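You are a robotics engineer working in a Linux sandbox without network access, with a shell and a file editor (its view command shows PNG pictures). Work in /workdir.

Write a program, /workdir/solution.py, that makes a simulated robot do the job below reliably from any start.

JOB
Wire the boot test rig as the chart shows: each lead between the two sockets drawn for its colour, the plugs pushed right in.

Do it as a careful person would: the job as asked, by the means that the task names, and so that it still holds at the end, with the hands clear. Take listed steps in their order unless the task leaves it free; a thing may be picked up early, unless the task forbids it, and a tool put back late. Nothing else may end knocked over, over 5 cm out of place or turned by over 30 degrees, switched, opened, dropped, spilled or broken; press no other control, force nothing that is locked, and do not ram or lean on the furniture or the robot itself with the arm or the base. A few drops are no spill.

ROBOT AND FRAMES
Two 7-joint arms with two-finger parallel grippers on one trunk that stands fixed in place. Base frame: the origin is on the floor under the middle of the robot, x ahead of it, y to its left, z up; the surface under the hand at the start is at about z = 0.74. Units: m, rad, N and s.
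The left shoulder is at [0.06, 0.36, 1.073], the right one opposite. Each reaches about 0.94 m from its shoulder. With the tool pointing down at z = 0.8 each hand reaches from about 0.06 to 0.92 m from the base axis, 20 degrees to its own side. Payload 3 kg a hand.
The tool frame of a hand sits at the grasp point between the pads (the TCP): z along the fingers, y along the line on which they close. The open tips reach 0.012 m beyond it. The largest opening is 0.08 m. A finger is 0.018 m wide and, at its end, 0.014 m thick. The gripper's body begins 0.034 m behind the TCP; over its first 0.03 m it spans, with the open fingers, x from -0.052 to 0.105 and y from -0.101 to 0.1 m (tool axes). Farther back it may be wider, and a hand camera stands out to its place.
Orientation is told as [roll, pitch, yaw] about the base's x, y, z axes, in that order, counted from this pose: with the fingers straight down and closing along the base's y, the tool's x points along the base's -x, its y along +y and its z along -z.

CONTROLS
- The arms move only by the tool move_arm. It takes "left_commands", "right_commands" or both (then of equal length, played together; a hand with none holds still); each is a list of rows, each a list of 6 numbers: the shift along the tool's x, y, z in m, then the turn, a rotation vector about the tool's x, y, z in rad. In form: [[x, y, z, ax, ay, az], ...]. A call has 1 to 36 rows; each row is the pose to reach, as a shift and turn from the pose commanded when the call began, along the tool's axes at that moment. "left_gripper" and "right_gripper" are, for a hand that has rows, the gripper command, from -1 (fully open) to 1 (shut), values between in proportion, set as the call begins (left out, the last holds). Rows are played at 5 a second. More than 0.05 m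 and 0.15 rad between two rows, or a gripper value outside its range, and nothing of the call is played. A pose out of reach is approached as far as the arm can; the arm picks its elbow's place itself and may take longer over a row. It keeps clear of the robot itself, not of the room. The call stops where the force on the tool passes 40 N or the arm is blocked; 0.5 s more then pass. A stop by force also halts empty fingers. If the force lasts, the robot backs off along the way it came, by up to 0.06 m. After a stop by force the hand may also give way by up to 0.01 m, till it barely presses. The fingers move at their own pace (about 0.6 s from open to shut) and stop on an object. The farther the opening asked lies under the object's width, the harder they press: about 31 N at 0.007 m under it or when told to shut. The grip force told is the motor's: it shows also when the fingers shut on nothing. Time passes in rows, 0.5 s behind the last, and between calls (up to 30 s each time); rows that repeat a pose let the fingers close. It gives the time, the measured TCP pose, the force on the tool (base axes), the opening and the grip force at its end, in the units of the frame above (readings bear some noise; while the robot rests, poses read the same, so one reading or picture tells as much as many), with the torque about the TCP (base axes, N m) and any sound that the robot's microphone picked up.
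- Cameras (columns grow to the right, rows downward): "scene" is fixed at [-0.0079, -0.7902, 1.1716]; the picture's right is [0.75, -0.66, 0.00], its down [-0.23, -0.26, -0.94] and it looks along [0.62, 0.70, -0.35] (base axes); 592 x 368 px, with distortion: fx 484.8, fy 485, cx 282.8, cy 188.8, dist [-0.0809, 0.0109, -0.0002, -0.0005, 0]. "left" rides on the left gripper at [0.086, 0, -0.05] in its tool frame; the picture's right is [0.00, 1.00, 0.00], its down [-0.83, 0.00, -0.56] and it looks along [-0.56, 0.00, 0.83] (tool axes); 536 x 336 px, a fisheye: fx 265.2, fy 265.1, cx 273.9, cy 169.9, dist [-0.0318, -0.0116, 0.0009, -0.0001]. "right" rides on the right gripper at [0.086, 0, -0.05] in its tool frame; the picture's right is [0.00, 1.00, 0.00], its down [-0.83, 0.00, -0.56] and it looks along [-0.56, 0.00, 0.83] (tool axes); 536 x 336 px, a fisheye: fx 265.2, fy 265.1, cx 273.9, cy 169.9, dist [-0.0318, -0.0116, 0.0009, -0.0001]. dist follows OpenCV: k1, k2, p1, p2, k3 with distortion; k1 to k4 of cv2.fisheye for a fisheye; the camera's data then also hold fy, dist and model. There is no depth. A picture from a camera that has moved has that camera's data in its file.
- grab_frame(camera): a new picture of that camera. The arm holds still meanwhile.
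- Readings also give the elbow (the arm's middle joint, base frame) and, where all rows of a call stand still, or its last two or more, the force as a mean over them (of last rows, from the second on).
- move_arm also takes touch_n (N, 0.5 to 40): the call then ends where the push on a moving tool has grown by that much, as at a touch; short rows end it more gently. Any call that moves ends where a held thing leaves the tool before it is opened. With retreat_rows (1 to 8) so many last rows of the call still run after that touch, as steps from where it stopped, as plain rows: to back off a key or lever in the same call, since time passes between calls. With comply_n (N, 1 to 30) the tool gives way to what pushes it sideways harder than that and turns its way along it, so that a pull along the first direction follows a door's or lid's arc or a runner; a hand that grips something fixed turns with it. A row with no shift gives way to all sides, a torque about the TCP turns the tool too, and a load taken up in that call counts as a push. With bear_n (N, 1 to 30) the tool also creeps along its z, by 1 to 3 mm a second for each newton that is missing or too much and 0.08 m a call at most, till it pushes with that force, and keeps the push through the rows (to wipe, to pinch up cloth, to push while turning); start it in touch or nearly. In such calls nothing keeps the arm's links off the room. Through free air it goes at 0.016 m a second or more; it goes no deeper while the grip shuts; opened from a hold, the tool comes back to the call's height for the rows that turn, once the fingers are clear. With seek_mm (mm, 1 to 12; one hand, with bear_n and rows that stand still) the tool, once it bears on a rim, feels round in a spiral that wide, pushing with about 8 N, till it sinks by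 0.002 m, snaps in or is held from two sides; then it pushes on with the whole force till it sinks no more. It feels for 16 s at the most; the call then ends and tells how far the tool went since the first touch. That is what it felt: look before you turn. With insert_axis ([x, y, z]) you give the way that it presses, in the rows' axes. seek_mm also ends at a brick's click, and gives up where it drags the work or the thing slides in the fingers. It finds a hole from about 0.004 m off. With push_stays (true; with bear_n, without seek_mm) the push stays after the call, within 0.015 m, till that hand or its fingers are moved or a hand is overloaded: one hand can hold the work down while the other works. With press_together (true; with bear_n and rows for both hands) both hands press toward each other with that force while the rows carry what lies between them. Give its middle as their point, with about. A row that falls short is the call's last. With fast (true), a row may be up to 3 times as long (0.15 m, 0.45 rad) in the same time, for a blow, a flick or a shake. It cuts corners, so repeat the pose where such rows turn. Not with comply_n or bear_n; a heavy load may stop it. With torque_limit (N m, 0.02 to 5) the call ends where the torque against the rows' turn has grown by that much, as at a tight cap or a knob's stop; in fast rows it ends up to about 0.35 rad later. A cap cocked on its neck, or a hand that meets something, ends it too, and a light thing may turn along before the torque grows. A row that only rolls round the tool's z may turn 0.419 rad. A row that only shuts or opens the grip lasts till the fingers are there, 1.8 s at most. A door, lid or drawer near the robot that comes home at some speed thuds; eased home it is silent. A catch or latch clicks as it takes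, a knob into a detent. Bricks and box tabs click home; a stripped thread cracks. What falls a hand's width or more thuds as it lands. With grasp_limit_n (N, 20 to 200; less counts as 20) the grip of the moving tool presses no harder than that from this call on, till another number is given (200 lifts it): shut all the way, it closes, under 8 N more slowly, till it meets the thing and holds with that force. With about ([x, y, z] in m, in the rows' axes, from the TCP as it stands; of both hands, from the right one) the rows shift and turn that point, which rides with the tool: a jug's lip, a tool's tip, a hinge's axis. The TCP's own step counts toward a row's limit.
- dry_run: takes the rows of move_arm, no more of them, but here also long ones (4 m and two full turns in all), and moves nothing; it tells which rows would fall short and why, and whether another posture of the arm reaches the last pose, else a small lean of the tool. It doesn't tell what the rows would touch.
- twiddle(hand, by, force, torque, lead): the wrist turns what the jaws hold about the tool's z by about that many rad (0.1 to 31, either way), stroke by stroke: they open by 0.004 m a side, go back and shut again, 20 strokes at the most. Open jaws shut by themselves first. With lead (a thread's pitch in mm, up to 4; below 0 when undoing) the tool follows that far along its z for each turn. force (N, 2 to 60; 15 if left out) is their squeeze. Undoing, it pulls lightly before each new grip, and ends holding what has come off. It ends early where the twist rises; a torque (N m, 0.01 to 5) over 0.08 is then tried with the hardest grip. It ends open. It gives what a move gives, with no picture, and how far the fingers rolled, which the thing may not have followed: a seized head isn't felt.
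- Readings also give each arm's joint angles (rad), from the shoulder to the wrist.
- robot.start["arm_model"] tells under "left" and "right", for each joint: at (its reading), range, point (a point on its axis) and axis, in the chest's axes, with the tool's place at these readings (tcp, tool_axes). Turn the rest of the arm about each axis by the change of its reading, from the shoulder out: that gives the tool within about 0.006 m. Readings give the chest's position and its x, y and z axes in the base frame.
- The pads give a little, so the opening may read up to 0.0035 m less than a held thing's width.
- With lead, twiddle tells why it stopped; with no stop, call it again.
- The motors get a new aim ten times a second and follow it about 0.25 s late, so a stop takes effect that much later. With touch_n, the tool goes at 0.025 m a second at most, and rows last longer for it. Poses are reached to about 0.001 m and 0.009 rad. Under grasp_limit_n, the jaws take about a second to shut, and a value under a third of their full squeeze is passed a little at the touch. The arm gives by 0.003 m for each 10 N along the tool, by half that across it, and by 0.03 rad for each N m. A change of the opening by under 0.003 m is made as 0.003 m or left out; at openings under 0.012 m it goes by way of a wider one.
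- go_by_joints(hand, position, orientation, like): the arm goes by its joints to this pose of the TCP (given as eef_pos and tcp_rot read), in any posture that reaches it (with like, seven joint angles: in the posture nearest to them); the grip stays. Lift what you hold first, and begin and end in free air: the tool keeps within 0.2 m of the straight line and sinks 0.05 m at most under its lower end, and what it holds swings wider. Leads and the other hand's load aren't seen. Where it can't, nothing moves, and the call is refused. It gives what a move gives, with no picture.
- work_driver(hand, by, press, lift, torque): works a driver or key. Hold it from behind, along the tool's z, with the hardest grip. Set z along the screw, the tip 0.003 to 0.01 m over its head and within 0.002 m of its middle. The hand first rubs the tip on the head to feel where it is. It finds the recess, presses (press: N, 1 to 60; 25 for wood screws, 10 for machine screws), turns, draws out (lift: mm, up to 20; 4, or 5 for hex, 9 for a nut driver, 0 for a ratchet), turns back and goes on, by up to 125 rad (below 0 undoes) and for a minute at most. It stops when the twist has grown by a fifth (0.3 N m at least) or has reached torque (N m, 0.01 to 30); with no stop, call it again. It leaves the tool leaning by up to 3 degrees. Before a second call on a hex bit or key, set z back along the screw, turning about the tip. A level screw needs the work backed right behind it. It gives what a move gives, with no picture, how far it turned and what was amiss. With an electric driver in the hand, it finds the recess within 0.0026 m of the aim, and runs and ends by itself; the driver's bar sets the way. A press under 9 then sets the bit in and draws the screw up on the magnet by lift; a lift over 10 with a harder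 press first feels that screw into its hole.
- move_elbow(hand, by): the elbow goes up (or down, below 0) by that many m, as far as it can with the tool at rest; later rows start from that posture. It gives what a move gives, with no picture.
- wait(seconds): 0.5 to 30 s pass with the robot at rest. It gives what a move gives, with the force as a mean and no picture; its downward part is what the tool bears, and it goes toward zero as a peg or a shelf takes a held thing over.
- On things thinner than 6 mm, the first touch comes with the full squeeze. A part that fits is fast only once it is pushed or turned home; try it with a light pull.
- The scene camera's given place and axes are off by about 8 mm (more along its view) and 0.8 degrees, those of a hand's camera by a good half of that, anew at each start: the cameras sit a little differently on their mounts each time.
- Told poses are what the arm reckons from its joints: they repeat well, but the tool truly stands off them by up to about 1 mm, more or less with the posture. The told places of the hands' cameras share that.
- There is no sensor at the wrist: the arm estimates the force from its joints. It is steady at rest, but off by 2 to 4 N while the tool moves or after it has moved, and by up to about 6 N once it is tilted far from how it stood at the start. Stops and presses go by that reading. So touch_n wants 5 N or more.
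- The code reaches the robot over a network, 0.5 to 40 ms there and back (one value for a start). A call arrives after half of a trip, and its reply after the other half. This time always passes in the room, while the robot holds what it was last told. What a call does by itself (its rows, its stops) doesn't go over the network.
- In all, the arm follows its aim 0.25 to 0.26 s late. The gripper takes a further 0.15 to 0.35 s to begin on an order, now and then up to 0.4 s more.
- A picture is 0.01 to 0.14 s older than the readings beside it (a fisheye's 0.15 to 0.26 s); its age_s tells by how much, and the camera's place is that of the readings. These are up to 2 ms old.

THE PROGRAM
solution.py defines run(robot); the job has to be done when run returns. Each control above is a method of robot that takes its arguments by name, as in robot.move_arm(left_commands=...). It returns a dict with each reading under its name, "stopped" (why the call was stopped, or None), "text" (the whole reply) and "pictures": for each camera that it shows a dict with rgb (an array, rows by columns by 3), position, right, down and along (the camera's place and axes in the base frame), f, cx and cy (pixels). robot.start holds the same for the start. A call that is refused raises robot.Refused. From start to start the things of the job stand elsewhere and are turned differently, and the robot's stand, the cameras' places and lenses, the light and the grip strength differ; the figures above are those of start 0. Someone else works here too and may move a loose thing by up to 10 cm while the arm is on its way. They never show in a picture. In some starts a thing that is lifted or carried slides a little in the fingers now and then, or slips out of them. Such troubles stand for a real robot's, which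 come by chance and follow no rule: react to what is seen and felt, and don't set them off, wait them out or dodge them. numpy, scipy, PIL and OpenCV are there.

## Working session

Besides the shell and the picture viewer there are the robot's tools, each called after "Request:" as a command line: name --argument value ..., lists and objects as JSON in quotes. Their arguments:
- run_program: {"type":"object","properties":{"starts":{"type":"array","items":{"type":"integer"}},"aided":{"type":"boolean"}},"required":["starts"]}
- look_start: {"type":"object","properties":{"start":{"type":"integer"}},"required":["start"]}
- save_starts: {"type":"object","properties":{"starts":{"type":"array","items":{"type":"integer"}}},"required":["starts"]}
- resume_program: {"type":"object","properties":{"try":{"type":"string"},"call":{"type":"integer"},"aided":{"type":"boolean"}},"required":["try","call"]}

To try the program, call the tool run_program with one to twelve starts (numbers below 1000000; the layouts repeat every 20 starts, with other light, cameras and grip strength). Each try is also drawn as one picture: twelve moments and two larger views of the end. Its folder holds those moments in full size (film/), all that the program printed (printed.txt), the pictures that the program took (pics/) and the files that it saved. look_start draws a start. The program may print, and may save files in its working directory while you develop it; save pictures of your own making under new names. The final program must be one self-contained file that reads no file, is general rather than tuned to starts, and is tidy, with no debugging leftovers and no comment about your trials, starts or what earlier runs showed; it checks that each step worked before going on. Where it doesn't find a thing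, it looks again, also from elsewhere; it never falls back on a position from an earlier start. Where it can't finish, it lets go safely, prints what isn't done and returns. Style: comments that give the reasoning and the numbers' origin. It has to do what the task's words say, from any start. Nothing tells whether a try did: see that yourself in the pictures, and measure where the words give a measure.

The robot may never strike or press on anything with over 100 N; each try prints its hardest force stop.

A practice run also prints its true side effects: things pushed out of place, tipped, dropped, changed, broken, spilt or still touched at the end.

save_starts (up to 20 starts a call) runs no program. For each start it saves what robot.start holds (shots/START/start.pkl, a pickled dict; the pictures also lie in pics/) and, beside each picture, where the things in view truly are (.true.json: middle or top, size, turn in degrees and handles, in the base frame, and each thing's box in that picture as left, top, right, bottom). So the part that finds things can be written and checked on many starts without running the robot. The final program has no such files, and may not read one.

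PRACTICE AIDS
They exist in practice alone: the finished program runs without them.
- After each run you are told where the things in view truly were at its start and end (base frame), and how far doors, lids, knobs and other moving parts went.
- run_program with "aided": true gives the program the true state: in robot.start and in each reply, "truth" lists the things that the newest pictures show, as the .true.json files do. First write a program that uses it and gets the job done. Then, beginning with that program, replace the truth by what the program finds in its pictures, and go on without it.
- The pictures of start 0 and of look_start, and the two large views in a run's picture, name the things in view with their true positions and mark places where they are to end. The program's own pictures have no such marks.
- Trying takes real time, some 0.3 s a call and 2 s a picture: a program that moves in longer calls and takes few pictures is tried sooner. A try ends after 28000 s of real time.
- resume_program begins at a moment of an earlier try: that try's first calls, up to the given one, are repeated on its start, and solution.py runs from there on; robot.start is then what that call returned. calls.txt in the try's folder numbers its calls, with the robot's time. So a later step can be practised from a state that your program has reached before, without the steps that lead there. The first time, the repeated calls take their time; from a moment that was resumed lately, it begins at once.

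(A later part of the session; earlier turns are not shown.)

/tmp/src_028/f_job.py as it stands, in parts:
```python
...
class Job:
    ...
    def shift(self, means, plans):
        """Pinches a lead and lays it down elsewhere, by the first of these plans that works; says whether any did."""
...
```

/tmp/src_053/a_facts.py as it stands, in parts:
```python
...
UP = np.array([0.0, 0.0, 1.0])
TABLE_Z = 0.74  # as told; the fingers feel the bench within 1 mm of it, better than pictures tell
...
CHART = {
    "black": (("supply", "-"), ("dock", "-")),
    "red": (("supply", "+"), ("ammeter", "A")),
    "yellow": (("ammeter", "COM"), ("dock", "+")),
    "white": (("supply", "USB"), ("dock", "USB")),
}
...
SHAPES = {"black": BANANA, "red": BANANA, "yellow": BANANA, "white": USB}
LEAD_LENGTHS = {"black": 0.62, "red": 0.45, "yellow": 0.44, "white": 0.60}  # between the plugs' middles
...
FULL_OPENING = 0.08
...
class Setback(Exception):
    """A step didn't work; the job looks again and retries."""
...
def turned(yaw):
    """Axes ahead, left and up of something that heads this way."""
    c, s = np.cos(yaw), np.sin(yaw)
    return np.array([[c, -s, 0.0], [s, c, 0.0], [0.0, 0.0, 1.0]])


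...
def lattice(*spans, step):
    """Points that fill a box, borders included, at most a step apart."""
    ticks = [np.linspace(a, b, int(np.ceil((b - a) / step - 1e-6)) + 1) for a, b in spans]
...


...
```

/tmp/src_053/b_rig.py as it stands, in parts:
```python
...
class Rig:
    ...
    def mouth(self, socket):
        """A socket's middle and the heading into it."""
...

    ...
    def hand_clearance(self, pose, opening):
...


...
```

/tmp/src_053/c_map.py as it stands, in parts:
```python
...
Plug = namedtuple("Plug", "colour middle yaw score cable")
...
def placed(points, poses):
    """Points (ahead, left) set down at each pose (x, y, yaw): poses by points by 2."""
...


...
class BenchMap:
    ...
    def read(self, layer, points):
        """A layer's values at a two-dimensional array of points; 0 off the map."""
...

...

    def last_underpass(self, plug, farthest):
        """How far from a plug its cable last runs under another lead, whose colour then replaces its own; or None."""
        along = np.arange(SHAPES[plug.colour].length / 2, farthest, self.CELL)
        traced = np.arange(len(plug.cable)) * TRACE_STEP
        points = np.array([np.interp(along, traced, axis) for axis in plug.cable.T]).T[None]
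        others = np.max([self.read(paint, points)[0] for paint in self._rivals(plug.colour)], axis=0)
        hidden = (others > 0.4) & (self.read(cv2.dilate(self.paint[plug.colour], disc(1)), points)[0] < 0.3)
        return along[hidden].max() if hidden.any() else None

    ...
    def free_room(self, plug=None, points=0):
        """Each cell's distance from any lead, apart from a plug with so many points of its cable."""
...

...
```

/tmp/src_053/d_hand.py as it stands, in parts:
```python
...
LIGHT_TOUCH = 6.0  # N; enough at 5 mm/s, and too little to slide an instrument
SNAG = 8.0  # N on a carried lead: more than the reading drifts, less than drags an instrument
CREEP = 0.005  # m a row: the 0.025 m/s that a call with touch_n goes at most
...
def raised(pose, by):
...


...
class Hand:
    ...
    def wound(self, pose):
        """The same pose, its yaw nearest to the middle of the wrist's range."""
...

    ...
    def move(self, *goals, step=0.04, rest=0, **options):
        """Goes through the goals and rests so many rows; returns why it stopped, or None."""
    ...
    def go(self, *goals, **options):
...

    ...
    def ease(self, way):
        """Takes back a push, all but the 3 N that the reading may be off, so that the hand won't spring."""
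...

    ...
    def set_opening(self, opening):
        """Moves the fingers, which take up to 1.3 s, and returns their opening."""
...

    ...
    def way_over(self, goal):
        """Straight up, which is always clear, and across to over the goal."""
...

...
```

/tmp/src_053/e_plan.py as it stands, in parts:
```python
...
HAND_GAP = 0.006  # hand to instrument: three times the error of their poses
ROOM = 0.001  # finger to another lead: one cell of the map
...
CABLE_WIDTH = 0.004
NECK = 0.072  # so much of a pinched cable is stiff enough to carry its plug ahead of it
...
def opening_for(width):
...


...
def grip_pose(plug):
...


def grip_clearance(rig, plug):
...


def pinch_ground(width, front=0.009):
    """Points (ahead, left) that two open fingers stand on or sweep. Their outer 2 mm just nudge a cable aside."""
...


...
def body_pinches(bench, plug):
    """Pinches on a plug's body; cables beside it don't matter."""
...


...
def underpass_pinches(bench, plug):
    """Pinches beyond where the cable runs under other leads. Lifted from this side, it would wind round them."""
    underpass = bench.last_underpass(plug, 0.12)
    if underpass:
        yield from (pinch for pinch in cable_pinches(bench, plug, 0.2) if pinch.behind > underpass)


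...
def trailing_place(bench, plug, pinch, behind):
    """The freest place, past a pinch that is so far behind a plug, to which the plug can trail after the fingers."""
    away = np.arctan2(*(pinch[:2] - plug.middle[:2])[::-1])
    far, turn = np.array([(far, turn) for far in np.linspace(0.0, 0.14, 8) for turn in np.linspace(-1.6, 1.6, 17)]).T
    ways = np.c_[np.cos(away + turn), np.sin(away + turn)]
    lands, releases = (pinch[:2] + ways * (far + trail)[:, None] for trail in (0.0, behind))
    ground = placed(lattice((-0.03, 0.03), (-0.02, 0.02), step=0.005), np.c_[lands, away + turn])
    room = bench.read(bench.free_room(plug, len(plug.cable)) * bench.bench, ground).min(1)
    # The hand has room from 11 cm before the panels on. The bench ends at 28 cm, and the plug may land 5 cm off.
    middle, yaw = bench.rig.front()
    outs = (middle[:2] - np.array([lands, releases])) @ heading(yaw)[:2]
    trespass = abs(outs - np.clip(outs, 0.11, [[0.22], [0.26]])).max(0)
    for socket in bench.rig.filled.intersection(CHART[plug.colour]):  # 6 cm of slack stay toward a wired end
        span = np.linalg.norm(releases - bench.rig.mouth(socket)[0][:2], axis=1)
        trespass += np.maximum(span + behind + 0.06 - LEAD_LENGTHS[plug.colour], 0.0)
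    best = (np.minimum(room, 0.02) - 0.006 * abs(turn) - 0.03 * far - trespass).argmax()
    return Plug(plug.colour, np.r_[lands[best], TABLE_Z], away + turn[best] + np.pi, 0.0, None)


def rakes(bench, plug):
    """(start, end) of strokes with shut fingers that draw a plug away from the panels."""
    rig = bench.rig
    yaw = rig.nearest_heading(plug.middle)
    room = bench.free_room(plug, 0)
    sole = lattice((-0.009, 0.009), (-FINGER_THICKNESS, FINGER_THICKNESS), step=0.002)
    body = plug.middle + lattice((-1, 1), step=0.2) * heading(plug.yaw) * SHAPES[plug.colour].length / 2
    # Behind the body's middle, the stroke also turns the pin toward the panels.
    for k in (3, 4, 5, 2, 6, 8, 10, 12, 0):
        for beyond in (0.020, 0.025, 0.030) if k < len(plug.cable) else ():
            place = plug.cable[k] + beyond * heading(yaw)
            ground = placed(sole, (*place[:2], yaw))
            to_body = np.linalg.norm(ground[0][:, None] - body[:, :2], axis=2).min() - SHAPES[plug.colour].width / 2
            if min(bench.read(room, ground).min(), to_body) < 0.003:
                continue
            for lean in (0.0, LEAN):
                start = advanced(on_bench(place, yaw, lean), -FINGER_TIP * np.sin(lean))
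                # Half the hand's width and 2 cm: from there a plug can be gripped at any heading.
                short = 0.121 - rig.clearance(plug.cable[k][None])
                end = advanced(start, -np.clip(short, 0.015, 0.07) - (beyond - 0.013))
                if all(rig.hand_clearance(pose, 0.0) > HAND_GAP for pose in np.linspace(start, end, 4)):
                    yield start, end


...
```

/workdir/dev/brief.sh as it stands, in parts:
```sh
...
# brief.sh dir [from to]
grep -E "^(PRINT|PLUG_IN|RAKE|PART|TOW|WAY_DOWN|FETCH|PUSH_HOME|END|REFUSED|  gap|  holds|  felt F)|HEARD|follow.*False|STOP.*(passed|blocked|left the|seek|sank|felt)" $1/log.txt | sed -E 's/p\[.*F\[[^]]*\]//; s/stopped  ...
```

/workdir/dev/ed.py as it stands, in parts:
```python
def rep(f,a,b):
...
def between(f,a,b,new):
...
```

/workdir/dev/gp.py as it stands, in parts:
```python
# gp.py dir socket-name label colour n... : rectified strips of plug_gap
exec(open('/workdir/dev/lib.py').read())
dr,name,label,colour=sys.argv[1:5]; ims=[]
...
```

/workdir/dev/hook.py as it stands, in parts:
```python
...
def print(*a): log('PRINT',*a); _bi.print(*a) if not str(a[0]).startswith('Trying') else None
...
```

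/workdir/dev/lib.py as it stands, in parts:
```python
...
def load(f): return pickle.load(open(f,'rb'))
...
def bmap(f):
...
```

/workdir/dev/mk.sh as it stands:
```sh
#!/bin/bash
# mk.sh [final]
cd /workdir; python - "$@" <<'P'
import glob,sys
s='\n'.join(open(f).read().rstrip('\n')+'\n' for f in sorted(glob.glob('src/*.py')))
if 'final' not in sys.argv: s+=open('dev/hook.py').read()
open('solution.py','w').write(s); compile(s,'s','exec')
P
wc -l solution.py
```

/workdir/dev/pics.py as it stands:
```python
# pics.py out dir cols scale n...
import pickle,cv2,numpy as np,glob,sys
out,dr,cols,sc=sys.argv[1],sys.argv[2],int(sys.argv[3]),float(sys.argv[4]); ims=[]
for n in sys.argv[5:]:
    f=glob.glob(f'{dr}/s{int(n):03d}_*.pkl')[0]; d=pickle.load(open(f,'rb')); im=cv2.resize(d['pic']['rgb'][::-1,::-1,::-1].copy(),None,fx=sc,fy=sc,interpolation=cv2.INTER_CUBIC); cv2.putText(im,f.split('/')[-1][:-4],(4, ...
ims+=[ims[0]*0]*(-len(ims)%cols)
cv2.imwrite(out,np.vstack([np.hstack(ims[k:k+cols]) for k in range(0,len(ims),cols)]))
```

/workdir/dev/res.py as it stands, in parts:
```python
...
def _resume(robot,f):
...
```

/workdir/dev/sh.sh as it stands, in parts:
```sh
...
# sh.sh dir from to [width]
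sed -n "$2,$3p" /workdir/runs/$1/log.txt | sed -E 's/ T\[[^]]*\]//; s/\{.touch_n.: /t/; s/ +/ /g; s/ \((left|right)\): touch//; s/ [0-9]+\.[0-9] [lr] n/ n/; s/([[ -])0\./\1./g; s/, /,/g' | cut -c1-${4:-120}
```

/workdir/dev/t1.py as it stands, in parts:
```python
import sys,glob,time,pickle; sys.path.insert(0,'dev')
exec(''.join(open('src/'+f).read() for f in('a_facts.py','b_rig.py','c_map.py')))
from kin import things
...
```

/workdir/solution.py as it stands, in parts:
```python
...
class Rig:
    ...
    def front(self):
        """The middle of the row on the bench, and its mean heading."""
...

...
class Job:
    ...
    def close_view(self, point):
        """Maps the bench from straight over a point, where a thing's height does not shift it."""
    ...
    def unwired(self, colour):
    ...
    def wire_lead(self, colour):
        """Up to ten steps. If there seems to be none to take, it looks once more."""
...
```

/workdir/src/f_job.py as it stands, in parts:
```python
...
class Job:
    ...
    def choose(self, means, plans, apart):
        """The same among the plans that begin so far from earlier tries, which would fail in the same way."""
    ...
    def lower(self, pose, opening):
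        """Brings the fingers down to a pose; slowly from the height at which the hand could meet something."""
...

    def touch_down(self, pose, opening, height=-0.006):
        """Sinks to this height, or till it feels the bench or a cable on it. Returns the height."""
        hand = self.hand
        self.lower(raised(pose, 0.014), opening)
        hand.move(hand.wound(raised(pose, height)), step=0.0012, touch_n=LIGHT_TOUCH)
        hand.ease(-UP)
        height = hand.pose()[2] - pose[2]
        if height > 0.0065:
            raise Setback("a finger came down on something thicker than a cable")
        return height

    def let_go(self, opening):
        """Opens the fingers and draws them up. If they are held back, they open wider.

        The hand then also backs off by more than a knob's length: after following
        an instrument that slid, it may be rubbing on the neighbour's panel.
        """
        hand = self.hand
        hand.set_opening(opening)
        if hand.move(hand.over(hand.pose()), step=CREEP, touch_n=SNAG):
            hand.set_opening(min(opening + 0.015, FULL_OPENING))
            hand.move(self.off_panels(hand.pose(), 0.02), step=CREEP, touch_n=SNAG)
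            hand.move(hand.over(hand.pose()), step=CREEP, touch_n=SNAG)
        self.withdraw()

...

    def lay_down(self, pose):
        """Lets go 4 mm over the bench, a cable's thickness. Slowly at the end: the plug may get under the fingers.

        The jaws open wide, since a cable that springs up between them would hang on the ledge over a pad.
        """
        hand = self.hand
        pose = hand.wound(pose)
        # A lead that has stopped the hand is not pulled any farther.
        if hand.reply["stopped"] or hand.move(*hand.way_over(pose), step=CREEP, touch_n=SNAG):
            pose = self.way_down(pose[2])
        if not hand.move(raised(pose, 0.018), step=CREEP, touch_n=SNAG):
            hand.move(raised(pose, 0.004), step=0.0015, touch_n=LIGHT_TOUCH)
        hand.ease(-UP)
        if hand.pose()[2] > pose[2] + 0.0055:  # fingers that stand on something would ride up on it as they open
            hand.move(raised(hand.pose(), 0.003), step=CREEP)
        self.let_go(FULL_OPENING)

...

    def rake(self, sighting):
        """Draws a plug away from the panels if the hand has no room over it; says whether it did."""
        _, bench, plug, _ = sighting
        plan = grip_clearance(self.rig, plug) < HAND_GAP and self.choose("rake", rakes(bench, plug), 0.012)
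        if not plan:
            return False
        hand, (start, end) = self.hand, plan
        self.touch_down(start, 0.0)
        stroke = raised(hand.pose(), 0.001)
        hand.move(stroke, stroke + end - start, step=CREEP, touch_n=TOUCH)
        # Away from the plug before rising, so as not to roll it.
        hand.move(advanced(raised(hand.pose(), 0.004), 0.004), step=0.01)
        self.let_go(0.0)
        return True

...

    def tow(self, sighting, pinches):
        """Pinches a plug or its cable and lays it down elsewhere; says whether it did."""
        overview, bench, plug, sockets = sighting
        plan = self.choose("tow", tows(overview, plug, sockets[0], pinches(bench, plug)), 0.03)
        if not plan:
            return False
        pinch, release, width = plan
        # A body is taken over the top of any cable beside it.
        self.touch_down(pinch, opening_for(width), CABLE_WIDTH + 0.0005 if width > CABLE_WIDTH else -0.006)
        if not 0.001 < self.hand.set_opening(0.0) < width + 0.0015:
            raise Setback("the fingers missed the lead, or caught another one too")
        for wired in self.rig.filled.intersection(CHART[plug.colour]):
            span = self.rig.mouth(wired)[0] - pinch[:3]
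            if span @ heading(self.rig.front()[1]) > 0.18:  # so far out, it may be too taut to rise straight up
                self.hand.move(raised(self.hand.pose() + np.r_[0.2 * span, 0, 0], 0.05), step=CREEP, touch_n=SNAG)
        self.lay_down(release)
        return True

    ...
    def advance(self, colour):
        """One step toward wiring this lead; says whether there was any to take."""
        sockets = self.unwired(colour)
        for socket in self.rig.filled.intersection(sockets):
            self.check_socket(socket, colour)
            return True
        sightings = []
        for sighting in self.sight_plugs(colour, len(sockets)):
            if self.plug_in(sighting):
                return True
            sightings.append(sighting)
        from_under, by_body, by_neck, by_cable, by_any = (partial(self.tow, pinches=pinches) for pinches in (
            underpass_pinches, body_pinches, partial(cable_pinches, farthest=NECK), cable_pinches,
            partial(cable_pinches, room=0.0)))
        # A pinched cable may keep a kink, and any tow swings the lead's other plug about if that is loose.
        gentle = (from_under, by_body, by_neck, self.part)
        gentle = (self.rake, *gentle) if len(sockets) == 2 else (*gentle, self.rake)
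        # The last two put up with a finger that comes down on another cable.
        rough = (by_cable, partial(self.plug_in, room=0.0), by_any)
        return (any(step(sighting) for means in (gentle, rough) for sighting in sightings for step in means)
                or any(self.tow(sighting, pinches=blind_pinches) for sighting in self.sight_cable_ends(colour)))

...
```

```bash
cd /workdir; cat > /tmp/e.py <<'E'
exec(open('/workdir/dev/ed.py').read())
rep('e_plan.py','''def rakes(bench, plug):
''','''def shifts(bench, plug):
    """(pinch, release, width) of a short way along the bench, ahead or aside, that gives a plug's grip room."""
    moves = lattice((0.0, 0.03), (-0.03, 0.03), step=0.005)
    places = placed(moves, (*plug.middle[:2], plug.yaw))[0]
    ground = placed(pinch_ground(SHAPES[plug.colour].width), np.c_[places, np.full(len(moves), plug.yaw)])
    room = bench.read(bench.free_room(plug, 10) * bench.bench, ground).min(1)
    # The cable takes back a part of the way, say a fifth, once the plug is let go.
    spare = np.minimum(room, 0.012) - np.linalg.norm(moves, axis=1) / 5
    for k in np.argsort(-spare)[:np.count_nonzero(spare > ROOM)]:
        moved = plug._replace(middle=np.r_[places[k], TABLE_Z])
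        for pose, _, width, _ in body_pinches(bench, plug) if grip_clearance(bench.rig, moved) > 2 * HAND_GAP else ():
            release = pose + np.r_[moved.middle - plug.middle, 0, 0]
            if bench.rig.hand_clearance(release, FULL_OPENING) > HAND_GAP:
                yield pose, release, width


def rakes(bench, plug):
''')
E
python /tmp/e.py; cat > /tmp/t2.py <<'E'
exec(open('/workdir/dev/lib.py').read())
out=[]
for f,p in load('/tmp/under.pkl'):
    p=Plug(*p); d,rig,b=bmap(f); u=next(underpass_pinches(b,p),None)
    if u is None or u.behind<=NECK: continue
    t=time.time(); s=next(shifts(b,p),None); t=time.time()-t
    out.append(f"{f.split('/')[1].replace('_start','/')} {p.colour[0]} {round(np.degrees(p.yaw))} {u.behind:.3f} {None if s is None else np.rint((s[1]-s[0])[:3]@turned(p.yaw)*1000)[:2]}")
for k in range(0,len(out),3): print(' | '.join(out[k:k+3]))
E
python /tmp/t2.py; cat src/d_hand.py | sed -n 1,200p
```

```text
032/24 y -87 0.135 [30.  5.] | 032/27 y -120 0.105 None | 032/27 y -151 0.155 None
032/29 y -110 0.085 None | 032/30 b -48 0.090 None | 032/32 y 39 0.105 None
032/34 y -53 0.075 None | 032/36 y 56 0.170 [-0. 20.] | 034/29 y 26 0.200 [15.  0.]
035/42 w -5 0.075 None | 035/45 w -17 0.100 [ 5. 25.] | 035/46 y -36 0.085 None
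035/49 y -106 0.115 None | 039/1004 y -62 0.105 None | 039/1009 y -100 0.165 None
039/1010 b -74 0.115 [  5. -30.] | 039/1013 y 45 0.125 None | 039/1017 b -64 0.105 [20. -5.]
039/2009 y 65 0.090 None | 039/2009 y 71 0.080 None | 039/2010 b 54 0.110 None
039/3010 b 3 0.105 None | 040/5006 y -35 0.085 None | 040/5006 b -67 0.135 None
040/5008 y 38 0.125 None | 040/5008 y 54 0.125 None | 040/5014 y -5 0.090 None
040/5016 y 71 0.115 [ 5. 20.] | 043/6001 y -4 0.190 None | 043/6006 y -49 0.085 None
043/6009 y -25 0.080 [20. 10.] | 043/7010 b -15 0.085 None | 046/8004 r 138 0.170 None
046/8005 y 47 0.140 [ 0. 25.] | 046/8006 y -36 0.080 None | 046/8007 b -25 0.110 None
046/8009 y -92 0.080 None | 046/8010 y -52 0.100 None | 046/8013 y 24 0.130 None
053/9004 r 137 0.145 None | 053/9004 y -89 0.115 [ 5. 25.] | 053/9006 y -44 0.085 None
053/9007 y -140 0.100 [ 10. -30.] | 053/9010 y -123 0.195 None | 053/9010 b -89 0.110 None
053/9010 b -1 0.100 [ 5. 25.] | 053/9010 b 109 0.135 [15. -0.] | 053/9013 y -104 0.075 None
053/9016 r -8 0.135 [ 10. -25.] | 053/9018 y -11 0.085 None

# ----------------------------------------------------------------------------
# The arms. A pose is (x, y, z, yaw, lean) of the TCP.
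# ----------------------------------------------------------------------------

SHOULDER = (0.06, 0.36)  # the left one, as told
TRAVEL_HEIGHT = 0.135  # of the TCP: all of the hand then passes 2 cm over the supply
LOOP_HEIGHT = 0.25  # the middle of the longest wired lead reaches 0.2 m from the sockets
TOUCH = 10.0  # N; the force reading is up to 6 N off in a moving, tilted hand
LIGHT_TOUCH = 6.0  # N; enough at 5 mm/s, and too little to slide an instrument
SNAG = 8.0  # N on a carried lead: more than the reading drifts, less than drags an instrument
CREEP = 0.005  # m a row: the 0.025 m/s that a call with touch_n goes at most
GIVE = 0.00035  # m by which the arm gives to 1 N along a plug or the fingers
OUT_OF_REACH = "out of reach"


def raised(pose, by):
    return pose + [0, 0, by, 0, 0]


def advanced(pose, by):
    return pose + np.r_[by * heading(pose[3]), 0, 0]


class Hand:
    """One arm, its gripper and its camera."""

    def __init__(self, robot, side, rig):
        self.robot, self.side, self.rig = robot, side, rig
        self.sign = 1 if side == "left" else -1
        self.mount = np.zeros(6)
        self.reply = robot.start
        self.yaw = 0.0  # counted on through whole turns, as the wrist winds up
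        self.snapped = False

    def reading(self, name):
        return np.array(self.reply[f"{self.side}_{name}"])

    def axes(self):
        return Rotation.from_euler("xyz", self.reading("tcp_rot")).as_matrix() @ tool_axes(0, 0)

    def pose(self):
        _, left, fingers = self.axes().T
        yaw = self.yaw + wrapped(np.arctan2(-left[0], left[1]) - self.yaw)
        return np.r_[self.reading("eef_pos"), yaw, np.arctan2(fingers @ heading(yaw), -fingers[2])]

    def wound(self, pose):
        """The same pose, its yaw nearest to the middle of the wrist's range."""
        middle = np.arctan2(pose[1] - SHOULDER[1] * self.sign, pose[0] - SHOULDER[0]) - self.sign * np.pi / 4
        return np.r_[pose[:3], middle + wrapped(pose[3] - middle), pose[4]]

    def track(self, goals, step, turn):
        """(place, axes, yaw) for each row from the measured pose through the goals."""
        now = self.pose()
        roll = Rotation.from_matrix(tool_axes(*now[3:]).T @ self.axes()).as_rotvec()
        track = []
        for goal in goals:
            way = goal - now
            angle = np.linalg.norm(way[3:]) + np.linalg.norm(roll)
            count = 1 + int(max(np.linalg.norm(way[:3]) / step, angle / turn))
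            for share in np.arange(1, count + 1) / count:
                pose = now + share * way
                axes = tool_axes(*pose[3:]) @ Rotation.from_rotvec((1 - share) * roll).as_matrix()
                track.append((pose[:3], axes, pose[3]))
            now, roll = goal, np.zeros(3)
        return track

    def rows(self, track, place, axes):
        """The track as rows of move_arm; turns are counted on beyond half a turn."""
        rows, last = [], np.zeros(3)
        for to, turned_to, _ in track:
            turn = Rotation.from_matrix(axes.T @ turned_to).as_rotvec()
            long_way = turn * (1 - 2 * np.pi / max(np.linalg.norm(turn), 1e-6))
            last = min(turn, long_way, key=lambda turn: np.linalg.norm(turn - last))
            rows.append(np.r_[(to - place) @ axes, last].tolist())
        return {f"{self.side}_commands": rows}

    def play(self, **arguments):
        """One call of move_arm; returns why it stopped, or None."""
        self.reply = self.robot.move_arm(**arguments)
        self.snapped |= "snap" in str(self.reply.get("heard"))
        return self.reply["stopped"]

    def move(self, *goals, step=0.04, rest=0, **options):
        """Goes through the goals and rests so many rows; returns why it stopped, or None."""
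        track = self.track(goals, step, 3 * step if step > 0.03 else 0.1)
        track += track[-1:] * rest
        place, axes = self.reading("eef_pos"), self.axes()
        while track:
            size = 36 if abs(track[:36][-1][2] - self.yaw) < 2.5 else 20  # a call turns by less than half a turn
            part, track = track[:size], track[size:]
            stopped = self.play(**self.rows(part, place, axes), **options)
            place, axes, self.yaw = part[-1]
            if not stopped and np.linalg.norm(self.reading("eef_pos") - place) > 0.012:
                stopped = OUT_OF_REACH
            if stopped:
                return stopped
        return None

    def go(self, *goals, **options):
        stopped = self.move(*goals, **options)
        if stopped:
            raise Setback(f"the {self.side} hand stopped: {stopped}")

    def hold_still(self, rows, **options):
        return self.play(**{f"{self.side}_commands": [[0.0] * 6] * rows}, **options)

    def can_twist(self, angle):
        """Whether the end of the hand that sinks in this twist round its heading stays 5 mm off the instruments."""
        pose, points = self.pose(), HAND_POINTS @ self.axes().T
        twisted = Rotation.from_rotvec(angle * heading(pose[3])).apply(points)
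        sinking = twisted[twisted[:, 2] < points[:, 2] - 0.0025]
        return not len(sinking) or self.rig.clearance(pose[:3] + sinking) > 0.005

    def shove(self, shift, turn=0.0, twist=0.0, pivot=None):
        """Shifts the commanded pose, so that a push that is on stays on.

        About the pivot, the hand meanwhile turns, and twists out and back twice: once each way if there is room.
        """
        pose, axes = self.pose(), self.axes()
        twists = [angle for angle in (twist, -twist) if angle and self.can_twist(angle)]
        shares = np.linspace(0.0, 1.0, 9 if twists else 3)[1:, None]
        turns = shares * turn * UP
        if twists:
            turns += np.where(shares < 0.5, twists[0], twists[-1]) * abs(np.sin(2 * np.pi * shares)) * heading(pose[3])
        shifts = shares * shift + (0.0 if pivot is None else np.cross(turns, pose[:3] - pivot))
        return self.play(**{f"{self.side}_commands": np.c_[shifts @ axes, turns @ axes].tolist()})

    def push(self, way):
        """The force with which the hand pushes that way."""
        return -self.reading("wrist_force") @ way

    def ease(self, way):
        """Takes back a push, all but the 3 N that the reading may be off, so that the hand won't spring."""
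        if self.push(way) > 5.0:
            self.shove(-way * (self.push(way) - 3.0) * GIVE)

    def fingers(self, opening):
        """The argument of move_arm for this opening."""
        return {f"{self.side}_gripper": float(1 - 2 * opening / FULL_OPENING)}

    def set_opening(self, opening):
        """Moves the fingers, which take up to 1.3 s, and returns their opening."""
        self.hold_still(4, **self.fingers(opening))
        return float(self.reading("gripper_width"))

    def over(self, pose):
        """The pose, raised to the travelling height if it is lower."""
        return raised(pose, max(0.0, TABLE_Z + TRAVEL_HEIGHT - pose[2]))

    def way_over(self, goal):
        """Straight up, which is always clear, and across to over the goal."""
        return [self.over(self.pose()), self.over(self.wound(goal))]

    def reaches(self, *goals):
        """Whether the arm gets to each of these poses in turn, by way of the travelling height."""
        way = [self.over(self.pose())]
        for goal in map(self.wound, goals):
            way += [self.over(goal), goal, self.over(goal)]
        rows = self.rows(self.track(way[:-1], 0.3, 0.9), self.reading("eef_pos"), self.axes())
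        try:
            return "every row is in reach" in self.robot.dry_run(**rows)["text"]
        except self.robot.Refused:
            return False

    def view(self):
        reply = self.robot.grab_frame(camera=self.side)
        self.snapped |= "snap" in str(reply.get("heard"))
        return View(reply["pictures"][self.side], self.mount, float(self.reading("gripper_width")))

    def look_from(self, camera, yaw, lean):
        """A picture from there, or from as near as the arm gets. Two rows of rest outlast its age."""
        goal = np.r_[camera - tool_axes(yaw, lean) @ CAMERA, yaw, lean]
        if self.move(*self.way_over(goal), rest=2, **self.fingers(FULL_OPENING)):
            self.hold_still(2)
        return self.view()

    def unwind(self):
        """Returns to a middling posture, if the tool is high enough to swing about on the way.

        The first and third joint are nearly in line, so they drift toward opposite ends of their ranges.
        """
        x, y, z = self.reading("eef_pos").tolist()
        if z > TABLE_Z + LOOP_HEIGHT and max(abs(self.reading("joint angles")[[2, 4]])) > 0.7:
            inward = float(np.arctan2(SHOULDER[1] - y * self.sign, x - SHOULDER[0]))
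            with suppress(self.robot.Refused):
                self.reply = self.robot.go_by_joints(
                    hand=self.side, position=[x, y, z], orientation=self.reading("tcp_rot").tolist(),
                    like=[inward, -0.2, 0.0, 2.4, 0.0, 1.0, inward])
                self.yaw = wrapped(self.yaw)

    def park(self):
        """Goes aside, out of the other arm's way."""
        aside = np.array([0.38, 0.6 * self.sign, 1.03, 0.0, 0.0])
        while np.linalg.norm(aside[:2] - self.robot.start["pictures"]["scene"]["position"][:2]) < 0.2:
            aside[1] -= 0.01 * self.sign  # twice the hand's half width from the scene camera
        self.move(self.over(self.pose()))
        # Toward the trunk first: a stretched arm can't rise.
        self.move(self.pose() + [min(0.0, 0.5 - self.pose()[0]), 0, 0, 0, 0], aside)
        self.unwind()
```

```bash
cd /workdir; grep -hA1 "^TOUCH_DOWN" /dev/null; cat runs/0[45]*/log.txt | awk '/^TOW/{k=($0~/body/)?"b":"c"; f=1} f&&/gripper.: 1.0/{match($0,/w[0-9.]+/); w=substr($0,RSTART+1,RLENGTH-1)*1000; print k, int(w); f=0} /^(PLUG|RAKE|PART)/{f=0}' | sort -k1,1 -k2,2n | uniq -c | awk '{printf "%s%s:%s ",$2,$3,$1}'; cat dev/res.py; cat dev/hook.py | grep -n "for n in\|_wrap\|'tow'" | cut -c1-260
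```

```text
b0:1 b2:1 b3:2 b4:1 b7:6 b10:74 b11:6 b12:2 b14:13 b15:5 b16:1 c0:12 c1:3 c2:98 c3:37 
def _restore(robot,f):
    d=_pk.load(open(f,'rb')); job=Job(robot); job.rig.__dict__.update(d['rig']); job.rig.faces={n:Face(*f) for n,f in job.rig.faces.items()}
    job.hand=job.hands[d['cam']]; job.hand.mount[:]=d['mount']; return job
def _resume(robot,f):
    import glob,os
    job=_restore(robot,f); job.home=set(job.rig.filled); job.pushed=set(job.rig.filled); job.latched=set(job.rig.filled)
    for s,h in job.hands.items(): h.mount[:]=_pk.load(open(sorted(glob.glob(os.path.dirname(f)+f'/s*_{s}_overview.pkl'))[0],'rb'))['mount']
    robot.start.setdefault('pictures',{}).setdefault('scene',{'position':[0,-.79,1.2]}); return job
def _fresh(robot,done,sides=('right','left')):
    robot.start.setdefault('pictures',{}).setdefault('scene',{'position':[0,-.79,1.2]}); job=Job(robot); job.hand=job.hands[sides[0]]
    for s in sides: job.calibrate(job.hands[s])
    for S in (job.rig.filled,job.home,job.pushed,job.latched): S.update(s for c in done for s in CHART[c])
    return job
49:def _wrap(o,name,pre=True,post=False,tag=False,extra=None):
69:for _n in('calibrate','overview','close_view','insert'): _wrap(Job,_n,tag=True)
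70:for _n in('advance','push_home','lay_down','touch_down'): _wrap(Job,_n)
71:_wrap(Job,'press',post=True,tag=True)
82:for _n in('plug_in','rake','tow','part'): _tac(_n)
90:_wrap(Job,'gap',pre=False,post=True,tag=True,extra=_ge)
91:_wrap(globals(),'plug_gap',pre=False,post=True)
95:_wrap(Job,'holds',pre=False,post=True); _wrap(Job,'way_down'); _wrap(Job,'withdraw'); _wrap(Job,'draw_back',pre=False,post=True,extra=lambda a,r:_fmt(list(a[0].slid.values())))
96:for _n in('follow','search'): _wrap(Rig,_n,pre=False,post=True,extra=_fe)
97:_wrap(Rig,'calibrate',pre=False,post=True)
```

```bash
cd /workdir; cat > /tmp/e.py <<'E'
exec(open('/workdir/dev/ed.py').read())
between('e_plan.py','def shifts(bench, plug):','''    """(start, end) of strokes with shut''','''def shifts(bench, plug):
    """(pinch, grip, release) of short ways, ahead or aside, to a place where a plug's grip has room."""
    ground = pinch_ground(SHAPES[plug.colour].width)
    moves = lattice((0.0, 0.03), (-0.03, 0.03), step=0.005)
    poses = np.c_[placed(moves, (*plug.middle[:2], plug.yaw))[0], np.full(len(moves), plug.yaw)]
    room = bench.read(bench.free_room(plug, 10) * bench.bench, placed(ground, poses)).min(1)
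    # The cable may take back a part of the way, say a fifth, once the plug is let go.
    spare = np.minimum(room, 0.012) - np.linalg.norm(moves, axis=1) / 5
    for x, y, _ in poses[np.argsort(-spare)[:np.count_nonzero(spare > ROOM)]]:
        moved = plug._replace(middle=np.array([x, y, TABLE_Z]))
        for pinch in body_pinches(bench, plug) if grip_clearance(bench.rig, moved) > 2 * HAND_GAP else ():
            release = pinch.pose + np.r_[moved.middle - plug.middle, 0, 0]
            if bench.rig.hand_clearance(release, FULL_OPENING) > HAND_GAP:
                yield pinch.pose, grip_pose(moved), release


def rakes(bench, plug, room):
''')
rep('e_plan.py','''    room = bench.free_room(plug, 0)
    sole''','''    free = bench.free_room(plug, 0)
    sole''')
rep('e_plan.py','''            if min(bench.read(room, ground).min(), to_body) < 0.003:''','''            if bench.read(free, ground).min() < room or to_body < 0.003:''')
rep('e_plan.py','''    for socket in bench.rig.filled.intersection(CHART[plug.colour]):  # 6 cm of slack stay toward a wired end
        span = np.linalg.norm(releases - bench.rig.mouth(socket)[0][:2], axis=1)
        trespass += np.maximum(span + behind + 0.06 - LEAD_LENGTHS[plug.colour], 0.0)
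''','''    # 6 cm of slack stay toward a wired end, but rather not much more: it would fall in loops.
    for socket in bench.rig.filled.intersection(CHART[plug.colour]):
        span = np.linalg.norm(releases - bench.rig.mouth(socket)[0][:2], axis=1)
        excess = LEAD_LENGTHS[plug.colour] - span - behind - 0.06
        trespass += np.maximum(-excess, 0.04 * excess)
''')
between('f_job.py','    def touch_down(self','    def let_go(self','''    def touch_down(self, pose, opening, lowest=-0.006, highest=0.0065):
        """Sinks till it feels the bench or a cable on it, or is at the lowest height. Returns the height."""
        hand = self.hand
        self.lower(raised(pose, HEAP), opening)
        hand.move(hand.wound(raised(pose, lowest)), step=0.0012, touch_n=LIGHT_TOUCH)
        hand.ease(-UP)
        height = hand.pose()[2] - pose[2]
        if height > highest:
            raise Setback("a finger came down on something thicker than a cable")
        return height

    def pinch(self, pose, width):
        """Pinches a cable, or a plug's body over the top of any cables beside or under it."""
        self.touch_down(pose, opening_for(width), *(CABLE_WIDTH + 0.0005, HEAP) if width > CABLE_WIDTH else ())
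        if not width / 4 < self.hand.set_opening(0.0) < width + 0.0015:
            raise Setback("the fingers missed the lead, or caught another one too")

''')
rep('f_job.py','''DROOP = ''','''HEAP = 0.014  # three cables high, and the arm's error
DROOP = ''')
rep('f_job.py','''    def lay_down(self, pose):
''','''    def lay_down(self, pose, way=None):
''')
rep('f_job.py','''hand.move(*hand.way_over(pose), step=CREEP, touch_n=SNAG):
            pose = self.way_down''','''hand.move(*way or hand.way_over(pose), step=CREEP, touch_n=SNAG):
            pose = self.way_down''')
rep('f_job.py','''    def rake(self, sighting):''','''    def rake(self, sighting, room=3 * ROOM):''')
rep('f_job.py','''rakes(bench, plug), 0.012)''','''rakes(bench, plug, room), 0.012)''')
rep('f_job.py','''        self.touch_down(start, 0.0)''','''        self.touch_down(start, 0.0, highest=HEAP)''')
between('f_job.py','''        # A body is taken over the top''','''        for wired in self.rig.filled''','''        self.pinch(pinch, width)
''')
rep('f_job.py','''    def tow(self, sighting, pinches):''','''    def shift(self, sighting):
        """Moves a plug a little to give its grip room, if its cable is pinned down far behind; says whether it did.

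        A tow would then wind the lead round the other one, or fling the plug about.
        """
        _, bench, plug, _ = sighting
        plan = bench.last_underpass(plug) > NECK / 2 and self.choose("shift", shifts(bench, plug), 0.05)
        if not plan:
            return False
        pinch, _, release = plan
        self.pinch(pinch, SHAPES[plug.colour].width)
        lifted = raised(self.hand.pose(), HEAP)
        self.lay_down(release, [lifted, lifted + release - pinch])
        return True

    def tow(self, sighting, pinches):''')
rep('f_job.py','''gentle = (from_under, by_body''','''gentle = (self.shift, from_under, by_body''')
rep('f_job.py','''        # The last two put up with a finger that comes down on another cable.
        rough = (by_cable, partial(self.plug_in, room=0.0), by_any)''','''        # The last three put up with a finger that comes down on another cable.
        rough = (by_cable, partial(self.plug_in, room=0.0), by_any, partial(self.rake, room=0.0))''')
rep('c_map.py','''    def last_underpass(self, plug, farthest):
        """How far from a plug its cable last runs under another lead, whose colour then replaces its own; or None."""
        along = np.arange(SHAPES[plug.colour].length / 2, farthest, self.CELL)''','''    def last_underpass(self, plug):
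        """How far from a plug its cable last runs under another lead, whose colour then replaces its own; or 0."""
        along = np.arange(SHAPES[plug.colour].length / 2, 0.12, self.CELL)  # so much rises with a lifted plug''')
rep('c_map.py','''        return along[hidden].max() if hidden.any() else None''','''        return along[hidden].max(initial=0.0)''')
rep('e_plan.py','bench.last_underpass(plug, 0.12)','bench.last_underpass(plug)')
E
python /tmp/e.py; sed -i "s/for _n in('plug_in','rake','tow','part')/for _n in('plug_in','rake','tow','part','shift')/" dev/hook.py; sed -i 's/|RAKE|PART|/|RAKE|SHIFT|PART|/' dev/brief.sh; cat dev/sum.sh; dev/mk.sh final; python dev/lint.py; sed -n 72,82p dev/hook.py; grep -n "s05[678]_" -B2 runs/053_start9010/log.txt | cut -c1-80 | head -12; grep -n "s08[67]_" -B2 runs/053_start9007/log.txt | cut -c1-80; grep -n "s031_" -B2 runs/053_start9007/log.txt | cut -c1-80
```

```text
#!/bin/bash
# sum.sh NNN
cd /workdir
grep -h "PRINT Trying" runs/$1_*/log.txt | sed -E 's/in row [0-9]+//; s/(black|red|yellow|white|left hand|right hand)/X/g' | cut -c21-110 | sort | uniq -c | sort -rn
for d in runs/$1_*; do echo -n "$(basename $d) snaps $(grep -c 'HEARD.*snap' $d/log.txt) $(grep HEARD $d/log.txt | grep -v snap | sed 's/.*HEARD//' | cut -c1-20| tr '\n' ' '): "; grep -E "^(PLUG_IN|RAKE|PART|TOW|PUSH_HOME|PRINT Trying|WAY_DOWN)" $d/log.txt | sed -E 's/^PRINT.*/*/; s/^WAY.*/~/; s/^PUSH.*/P/; s/^PLUG_IN <(.)[^>]*>.* 0\.0 .*/\U\1!/; s/^PLUG_IN <(.).*/\U\1/; s/^RAKE <(.).*/\1k/; s/^PART <(.).*/\1p/; s/^TOW <(.).*underpass.*/\1u/; s/^TOW <(.).*body.*/\1b/; s/^TOW <(.).*farthest.*/\1n/; s/^TOW <(.).*blind.*/\1h/; s/^TOW <(.).*room.*/\1a/; s/^TOW <(.).*/\1c/' | tr '\n' ' '; echo; done
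1860 solution.py
unused local search row
def _tac(name):
    f=getattr(Job,name)
    def g(j,s,**k):
        ks=' '.join(str(v) if isinstance(v,float) else getattr(v,'__name__',None) or str(v.keywords) for v in k.values())
        _TAG[0]=f"{name.upper()} {_fmt(s.plug)} {_fmt(s.sockets)} {ks}"
        r=f(j,s,**k)
        if not r: log('  no',name,_fmt(s.plug),ks,'clear %.3f room %.3f'%(grip_clearance(j.rig,s.plug),room_at(s.bench,s.plug,pinch_ground(SHAPES[s.plug.colour].width))))
        return r
    setattr(Job,name,g)
_TAG=['']
for _n in('plug_in','rake','tow','part','shift'): _tac(_n)
483-OVERVIEW
484-  #304 704.8 l n9 {'left_gripper': -1.0} p[0.4345, -0.1258, 1.0263] r[-0.0, 
485:  #305 PIC s056_left_overview
--
489-CLOSE_VIEW [0.517, -0.126, 0.74]
490-  #306 708.1 l n8 {'left_gripper': -1.0} p[0.5583, -0.125, 0.8912] r[0.0, 0.
491:  #307 PIC s057_left_close_view
492-CLOSE_VIEW [0.449, -0.003, 0.74]
493-  #308 710.2 l n7 {'left_gripper': -1.0} p[0.4896, -0.0037, 0.8916] r[0.0, 0
494:  #309 PIC s058_left_close_view
765-  gap (supply USB) white -> 0.0000 
766-  #436 1007.2 r n14 {'right_gripper': -1.0} p[0.6139, -0.3605, 0.8875] r[0.0
767:  #437 PIC s086_right_gap
--
775-OVERVIEW
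776-  #441 1018.3 l n21 {'left_gripper': -1.0} p[0.545, -0.1012, 1.0224] r[0.0, 
777:  #442 PIC s087_left_overview
228-OVERVIEW
229-  #142 302.2 l n8 {'left_gripper': -1.0} p[0.5414, -0.103, 1.0261] r[0.0, 0.
230:  #143 PIC s031_left_overview
```

```bash
cd /workdir; sed -i 's/(PLUG_IN|RAKE|PART|/(PLUG_IN|RAKE|SHIFT|PART|/; s/s\/^PART <(.).\*\/\\1p\/;/& s\/^SHIFT <(.).*\/\\1s\/;/' dev/sum.sh; cat > dev/rs.sh <<'E'
#!/bin/bash
# rs.sh pkl colour : build a resume program that wires one lead
cd /workdir; dev/mk.sh >/dev/null && cat dev/res.py >> solution.py; cat >> solution.py <<P
def _run(robot):
    job=_resume(robot,'/workdir/runs/$1'); job.wire_lead('$2'); job.close_view(job.rig.front()[0]-[0.12,0,0]); print('unwired',job.unwired('$2'))
P
E
chmod +x dev/rs.sh; dev/rs.sh 053_start9010/s056_left_overview.pkl black; grep -n "_run" dev/hook.py
```

```text
24:            elif name=='dry_run':
108:_run=run
111:    try: _run(_R[0])
```

Request:
resume_program --try "053_start9010" --call 305

```text
start 9010: the program ran to its end; ended at 807 s after 50 calls; force stops 0; side effects: none; picture: runs/054_start9010/film.png
truly, at the start (base frame, m): black lead middle [0.486, 0.202, 0.744]; black test plug middle [0.441, 0.037, 0.746], turned -1.0 degrees; black test plug middle [0.489, 0.031, 0.746], turned -5.0 degrees; red lead middle [0.548, -0.302, 0.743]; red test plug middle [0.506, -0.193, 0.746], turned 30.0 degrees; red test plug middle [0.547, -0.169, 0.746], turned 30.0 degrees; yellow lead middle [0.446, 0.061, 0.744]; yellow test plug middle [0.371, -0.045, 0.746], turned -21.0 degrees; yellow test plug middle [0.414, -0.065, 0.746], turned -23.0 degrees; white lead middle [0.322, -0.305, 0.742]; white data plug middle [0.328, -0.137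, 0.744], turned -10.0 degrees; white data plug middle [0.375, -0.146, 0.744], turned -10.0 degrees; boot dock middle [0.661, -0.3, 0.774], turned -99.0 degrees; ammeter middle [0.679, -0.131, 0.782], turned -94.0 degrees; wiring chart middle [0.872, -0.183, 0.917], turned -91.0 degrees; bench supply middle [0.648, 0.051, 0.787], turned -81.0 degrees
truly, at the end (base frame, m): black lead middle [0.423, -0.127, 0.758]; black test plug middle [0.573, -0.285, 0.774], turned 81.0 degrees; black test plug middle [0.567, 0.053, 0.774], turned 102.0 degrees; red lead middle [0.462, -0.045, 0.758]; red test plug middle [0.581, -0.021, 0.774], turned -79.0 degrees; red test plug middle [0.592, -0.085, 0.774], turned -93.0 degrees; yellow lead middle [0.474, -0.143, 0.758]; yellow test plug middle [0.58, -0.243, 0.774], turned 81.0 degrees; yellow test plug middle [0.589, -0.127, 0.774], turned 86.0 degrees; white lead middle [0.322, -0.305, 0.742]; white data plug middle [0.328, -0.137, 0.744], turned -10.0 degrees; white data plug middle [0.375, -0.146, 0.744], turned -10.0 degrees; ammeter middle [0.679, -0.133, 0.782], turned -94.0 degrees; bench supply middle [0.659, 0.053, 0.787], turned -79.0 degrees; boot dock middle [0.663, -0.3, 0.774], turned -98.0 degrees; wiring chart middle [0.872, -0.183, 0.917], turned -91.0 degrees
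unwired []
```

```bash
cd /workdir; dev/brief.sh runs/054_start9010; dev/rs.sh 053_start9007/s087_left_overview.pkl yellow
```

```text
SHIFT <black [0.449, -0.003] -1 s1.11 n25>  left 
PLUG_IN <black [0.458, 0.024] 19 s1.20 n29>  left (supply -) +snap@787.3
PRINT unwired []
END sim 807.1 calls 50 cpu 4
```

Request:
resume_program --try "053_start9007" --call 442

```text
start 9007: the program ran to its end; ended at 1219 s after 115 calls; force stops 0; side effects: none; picture: runs/055_start9007/film.png
truly, at the start (base frame, m): black lead middle [0.594, 0.153, 0.743]; black test plug middle [0.586, -0.019, 0.746], turned 7.0 degrees; black test plug middle [0.635, -0.014, 0.746], turned 6.0 degrees; red lead middle [0.616, -0.259, 0.743]; red test plug middle [0.592, -0.135, 0.746], turned 7.0 degrees; red test plug middle [0.64, -0.129, 0.746], turned 7.0 degrees; yellow lead middle [0.559, 0.147, 0.745]; yellow test plug middle [0.474, 0.047, 0.746], turned -30.0 degrees; yellow test plug middle [0.514, 0.027, 0.746], turned -30.0 degrees; white lead middle [0.49, -0.316, 0.742]; white data plug middle [0.475, -0.149, 0.744], turned -3.0 degrees; white data plug middle [0.523, -0.151, 0.744], turned -3.0 degrees; bench supply middle [0.783, 0.043, 0.787], turned -94.0 degrees; boot dock middle [0.741, -0.288, 0.774], turned -99.0 degrees
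truly, at the end (base frame, m): black lead middle [0.535, -0.086, 0.757]; black test plug middle [0.7, 0.067, 0.774], turned -93.0 degrees; black test plug middle [0.657, -0.272, 0.774], turned -100.0 degrees; red lead middle [0.628, -0.091, 0.761]; red test plug middle [0.695, -0.009, 0.774], turned -93.0 degrees; red test plug middle [0.708, -0.077, 0.774], turned -93.0 degrees; yellow lead middle [0.63, -0.142, 0.758]; yellow test plug middle [0.664, -0.23, 0.774], turned 80.0 degrees; yellow test plug middle [0.658, -0.147, 0.749], turned 80.0 degrees; white lead middle [0.551, -0.093, 0.756]; white data plug middle [0.699, 0.105, 0.774], turned -93.0 degrees; white data plug middle [0.645, -0.315, 0.774], turned -100.0 degrees; ammeter middle [0.797, -0.123, 0.782], turned -93.0 degrees; boot dock middle [0.746, -0.289, 0.774], turned -100.0 degrees; bench supply middle [0.79, 0.042, 0.787], turned -94.0 degrees; wiring chart middle [1.013, -0.122, 0.917], turned -93.0 degrees
unwired [('ammeter', 'COM')]
```

```bash
cd /workdir; dev/brief.sh runs/055_start9007; ls runs/055_start9007 | grep close | cut -c2-4 | tr '\n' ' '; python dev/pics.py /tmp/a.png runs/055_start9007 3 1.0 $(ls runs/055_start9007 | grep close | cut -c2-4 | head -6); grep -vE "PIC|follow|  no |OVERV|CLOSE|ADVANCE|DRY|dry" runs/055_start9007/log.txt | grep -A12 "^TOW" | sed -E 's/ T\[[^]]*\]//; s/\{.touch_n.: /t/; s/ +/ /g; s/([[ -])0\./\1./g; s/, /,/g' | cut -c1-120 | head -30
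```

```text
RAKE <yellow [0.619, -0.097] 56 s0.88 n8> 0.0 left 
TOW <yellow [0.563, -0.102] 80 s0.99 n9> body left 
SHIFT <yellow [0.625, -0.142] -14 s0.66 n11>  left 
PRINT unwired [('ammeter', 'COM')]
END sim 1218.9 calls 115 cpu 12
001 003 005 006 007 008 009 010 011 013 014 015 016 017 018 019 021 023 024 025 026 027 028 029 031 032 TOW <yellow [.563,-.102] 80 s0.99 n9> ((ammeter COM)) body_pinches left 
TOUCH_DOWN [.563,-.102,.752,1.394,.0] .0210 .0045 .0140
 #20 1058.8 l n15 {'left_gripper': .48} p[.5626,-.1022,.8754] r[-.0,-.0,1.39] F[2.0,.7,1.2] w0.0211 
 #21 1063.8 l n22 t10.0} p[.5626,-.1024,.7662] r[.0,.0,1.39] F[.2,.2,2.4] w0.0211 
 #22 1066.1 l n9 t6.0} p[.5627,-.1025,.7583] r[.0,.0,1.4] F[1.1,-.5,5.8] w0.0211 
 #23 1067.0 l n2 p[.5628,-.1026,.7583] r[.0,.0,1.39] F[-.3,.3,5.4] w0.0213 
 #24 1068.8 l n4 {'left_gripper': 1.0} p[.5627,-.1024,.7582] r[.0,.0,1.4] F[-.3,.3,4.9] w0.0114 
LAY_DOWN [.615,-.154,.752,-.047,.0]
 #25 1076.5 l n36 t8.0} p[.6043,-.1436,.8732] r[.01,.0,.24] F[.6,.7,-1.2] w0.0122 
 #26 1077.7 l n3 t8.0} p[.6145,-.1535,.8734] r[.0,.0,-.05] F[2.0,.8,.9] w0.0122 
 #27 1082.4 l n21 t8.0} p[.615,-.154,.7704] r[.0,.0,-.05] F[1.4,-1.3,1.3] w0.0122 
 #28 1085.0 l n10 t6.0} p[.6154,-.1543,.7604] r[.0,.0,-.04] F[.6,-.2,3.9] w0.0122 STOP 10 (left): touch
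 #29 1085.7 l n1 p[.6154,-.1541,.762] r[.0,.0,-.04] F[.9,-.4,.5] w0.012 
```

View /tmp/a.png

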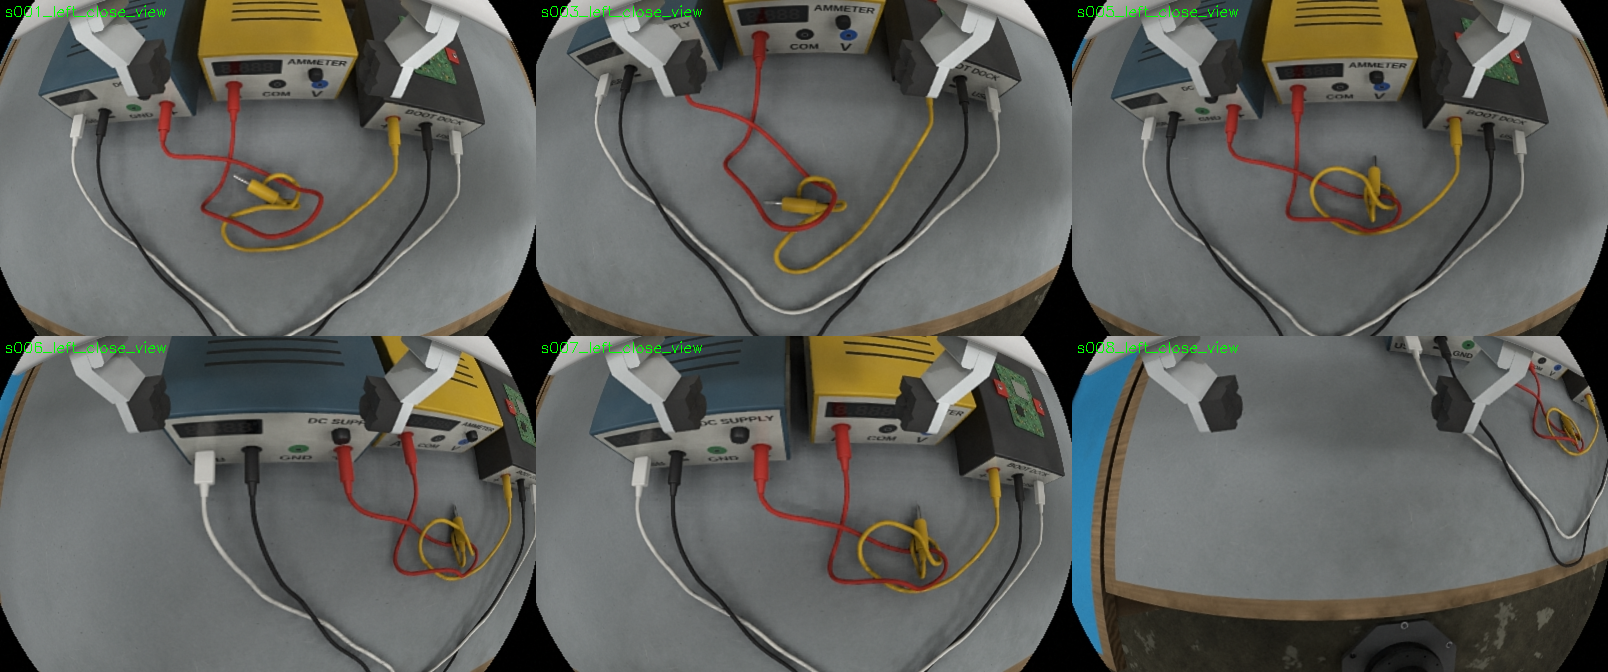

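```bash
cd /workdir; dev/rs.sh 053_start9007/s031_left_overview.pkl yellow
```

```text
(no output)
```

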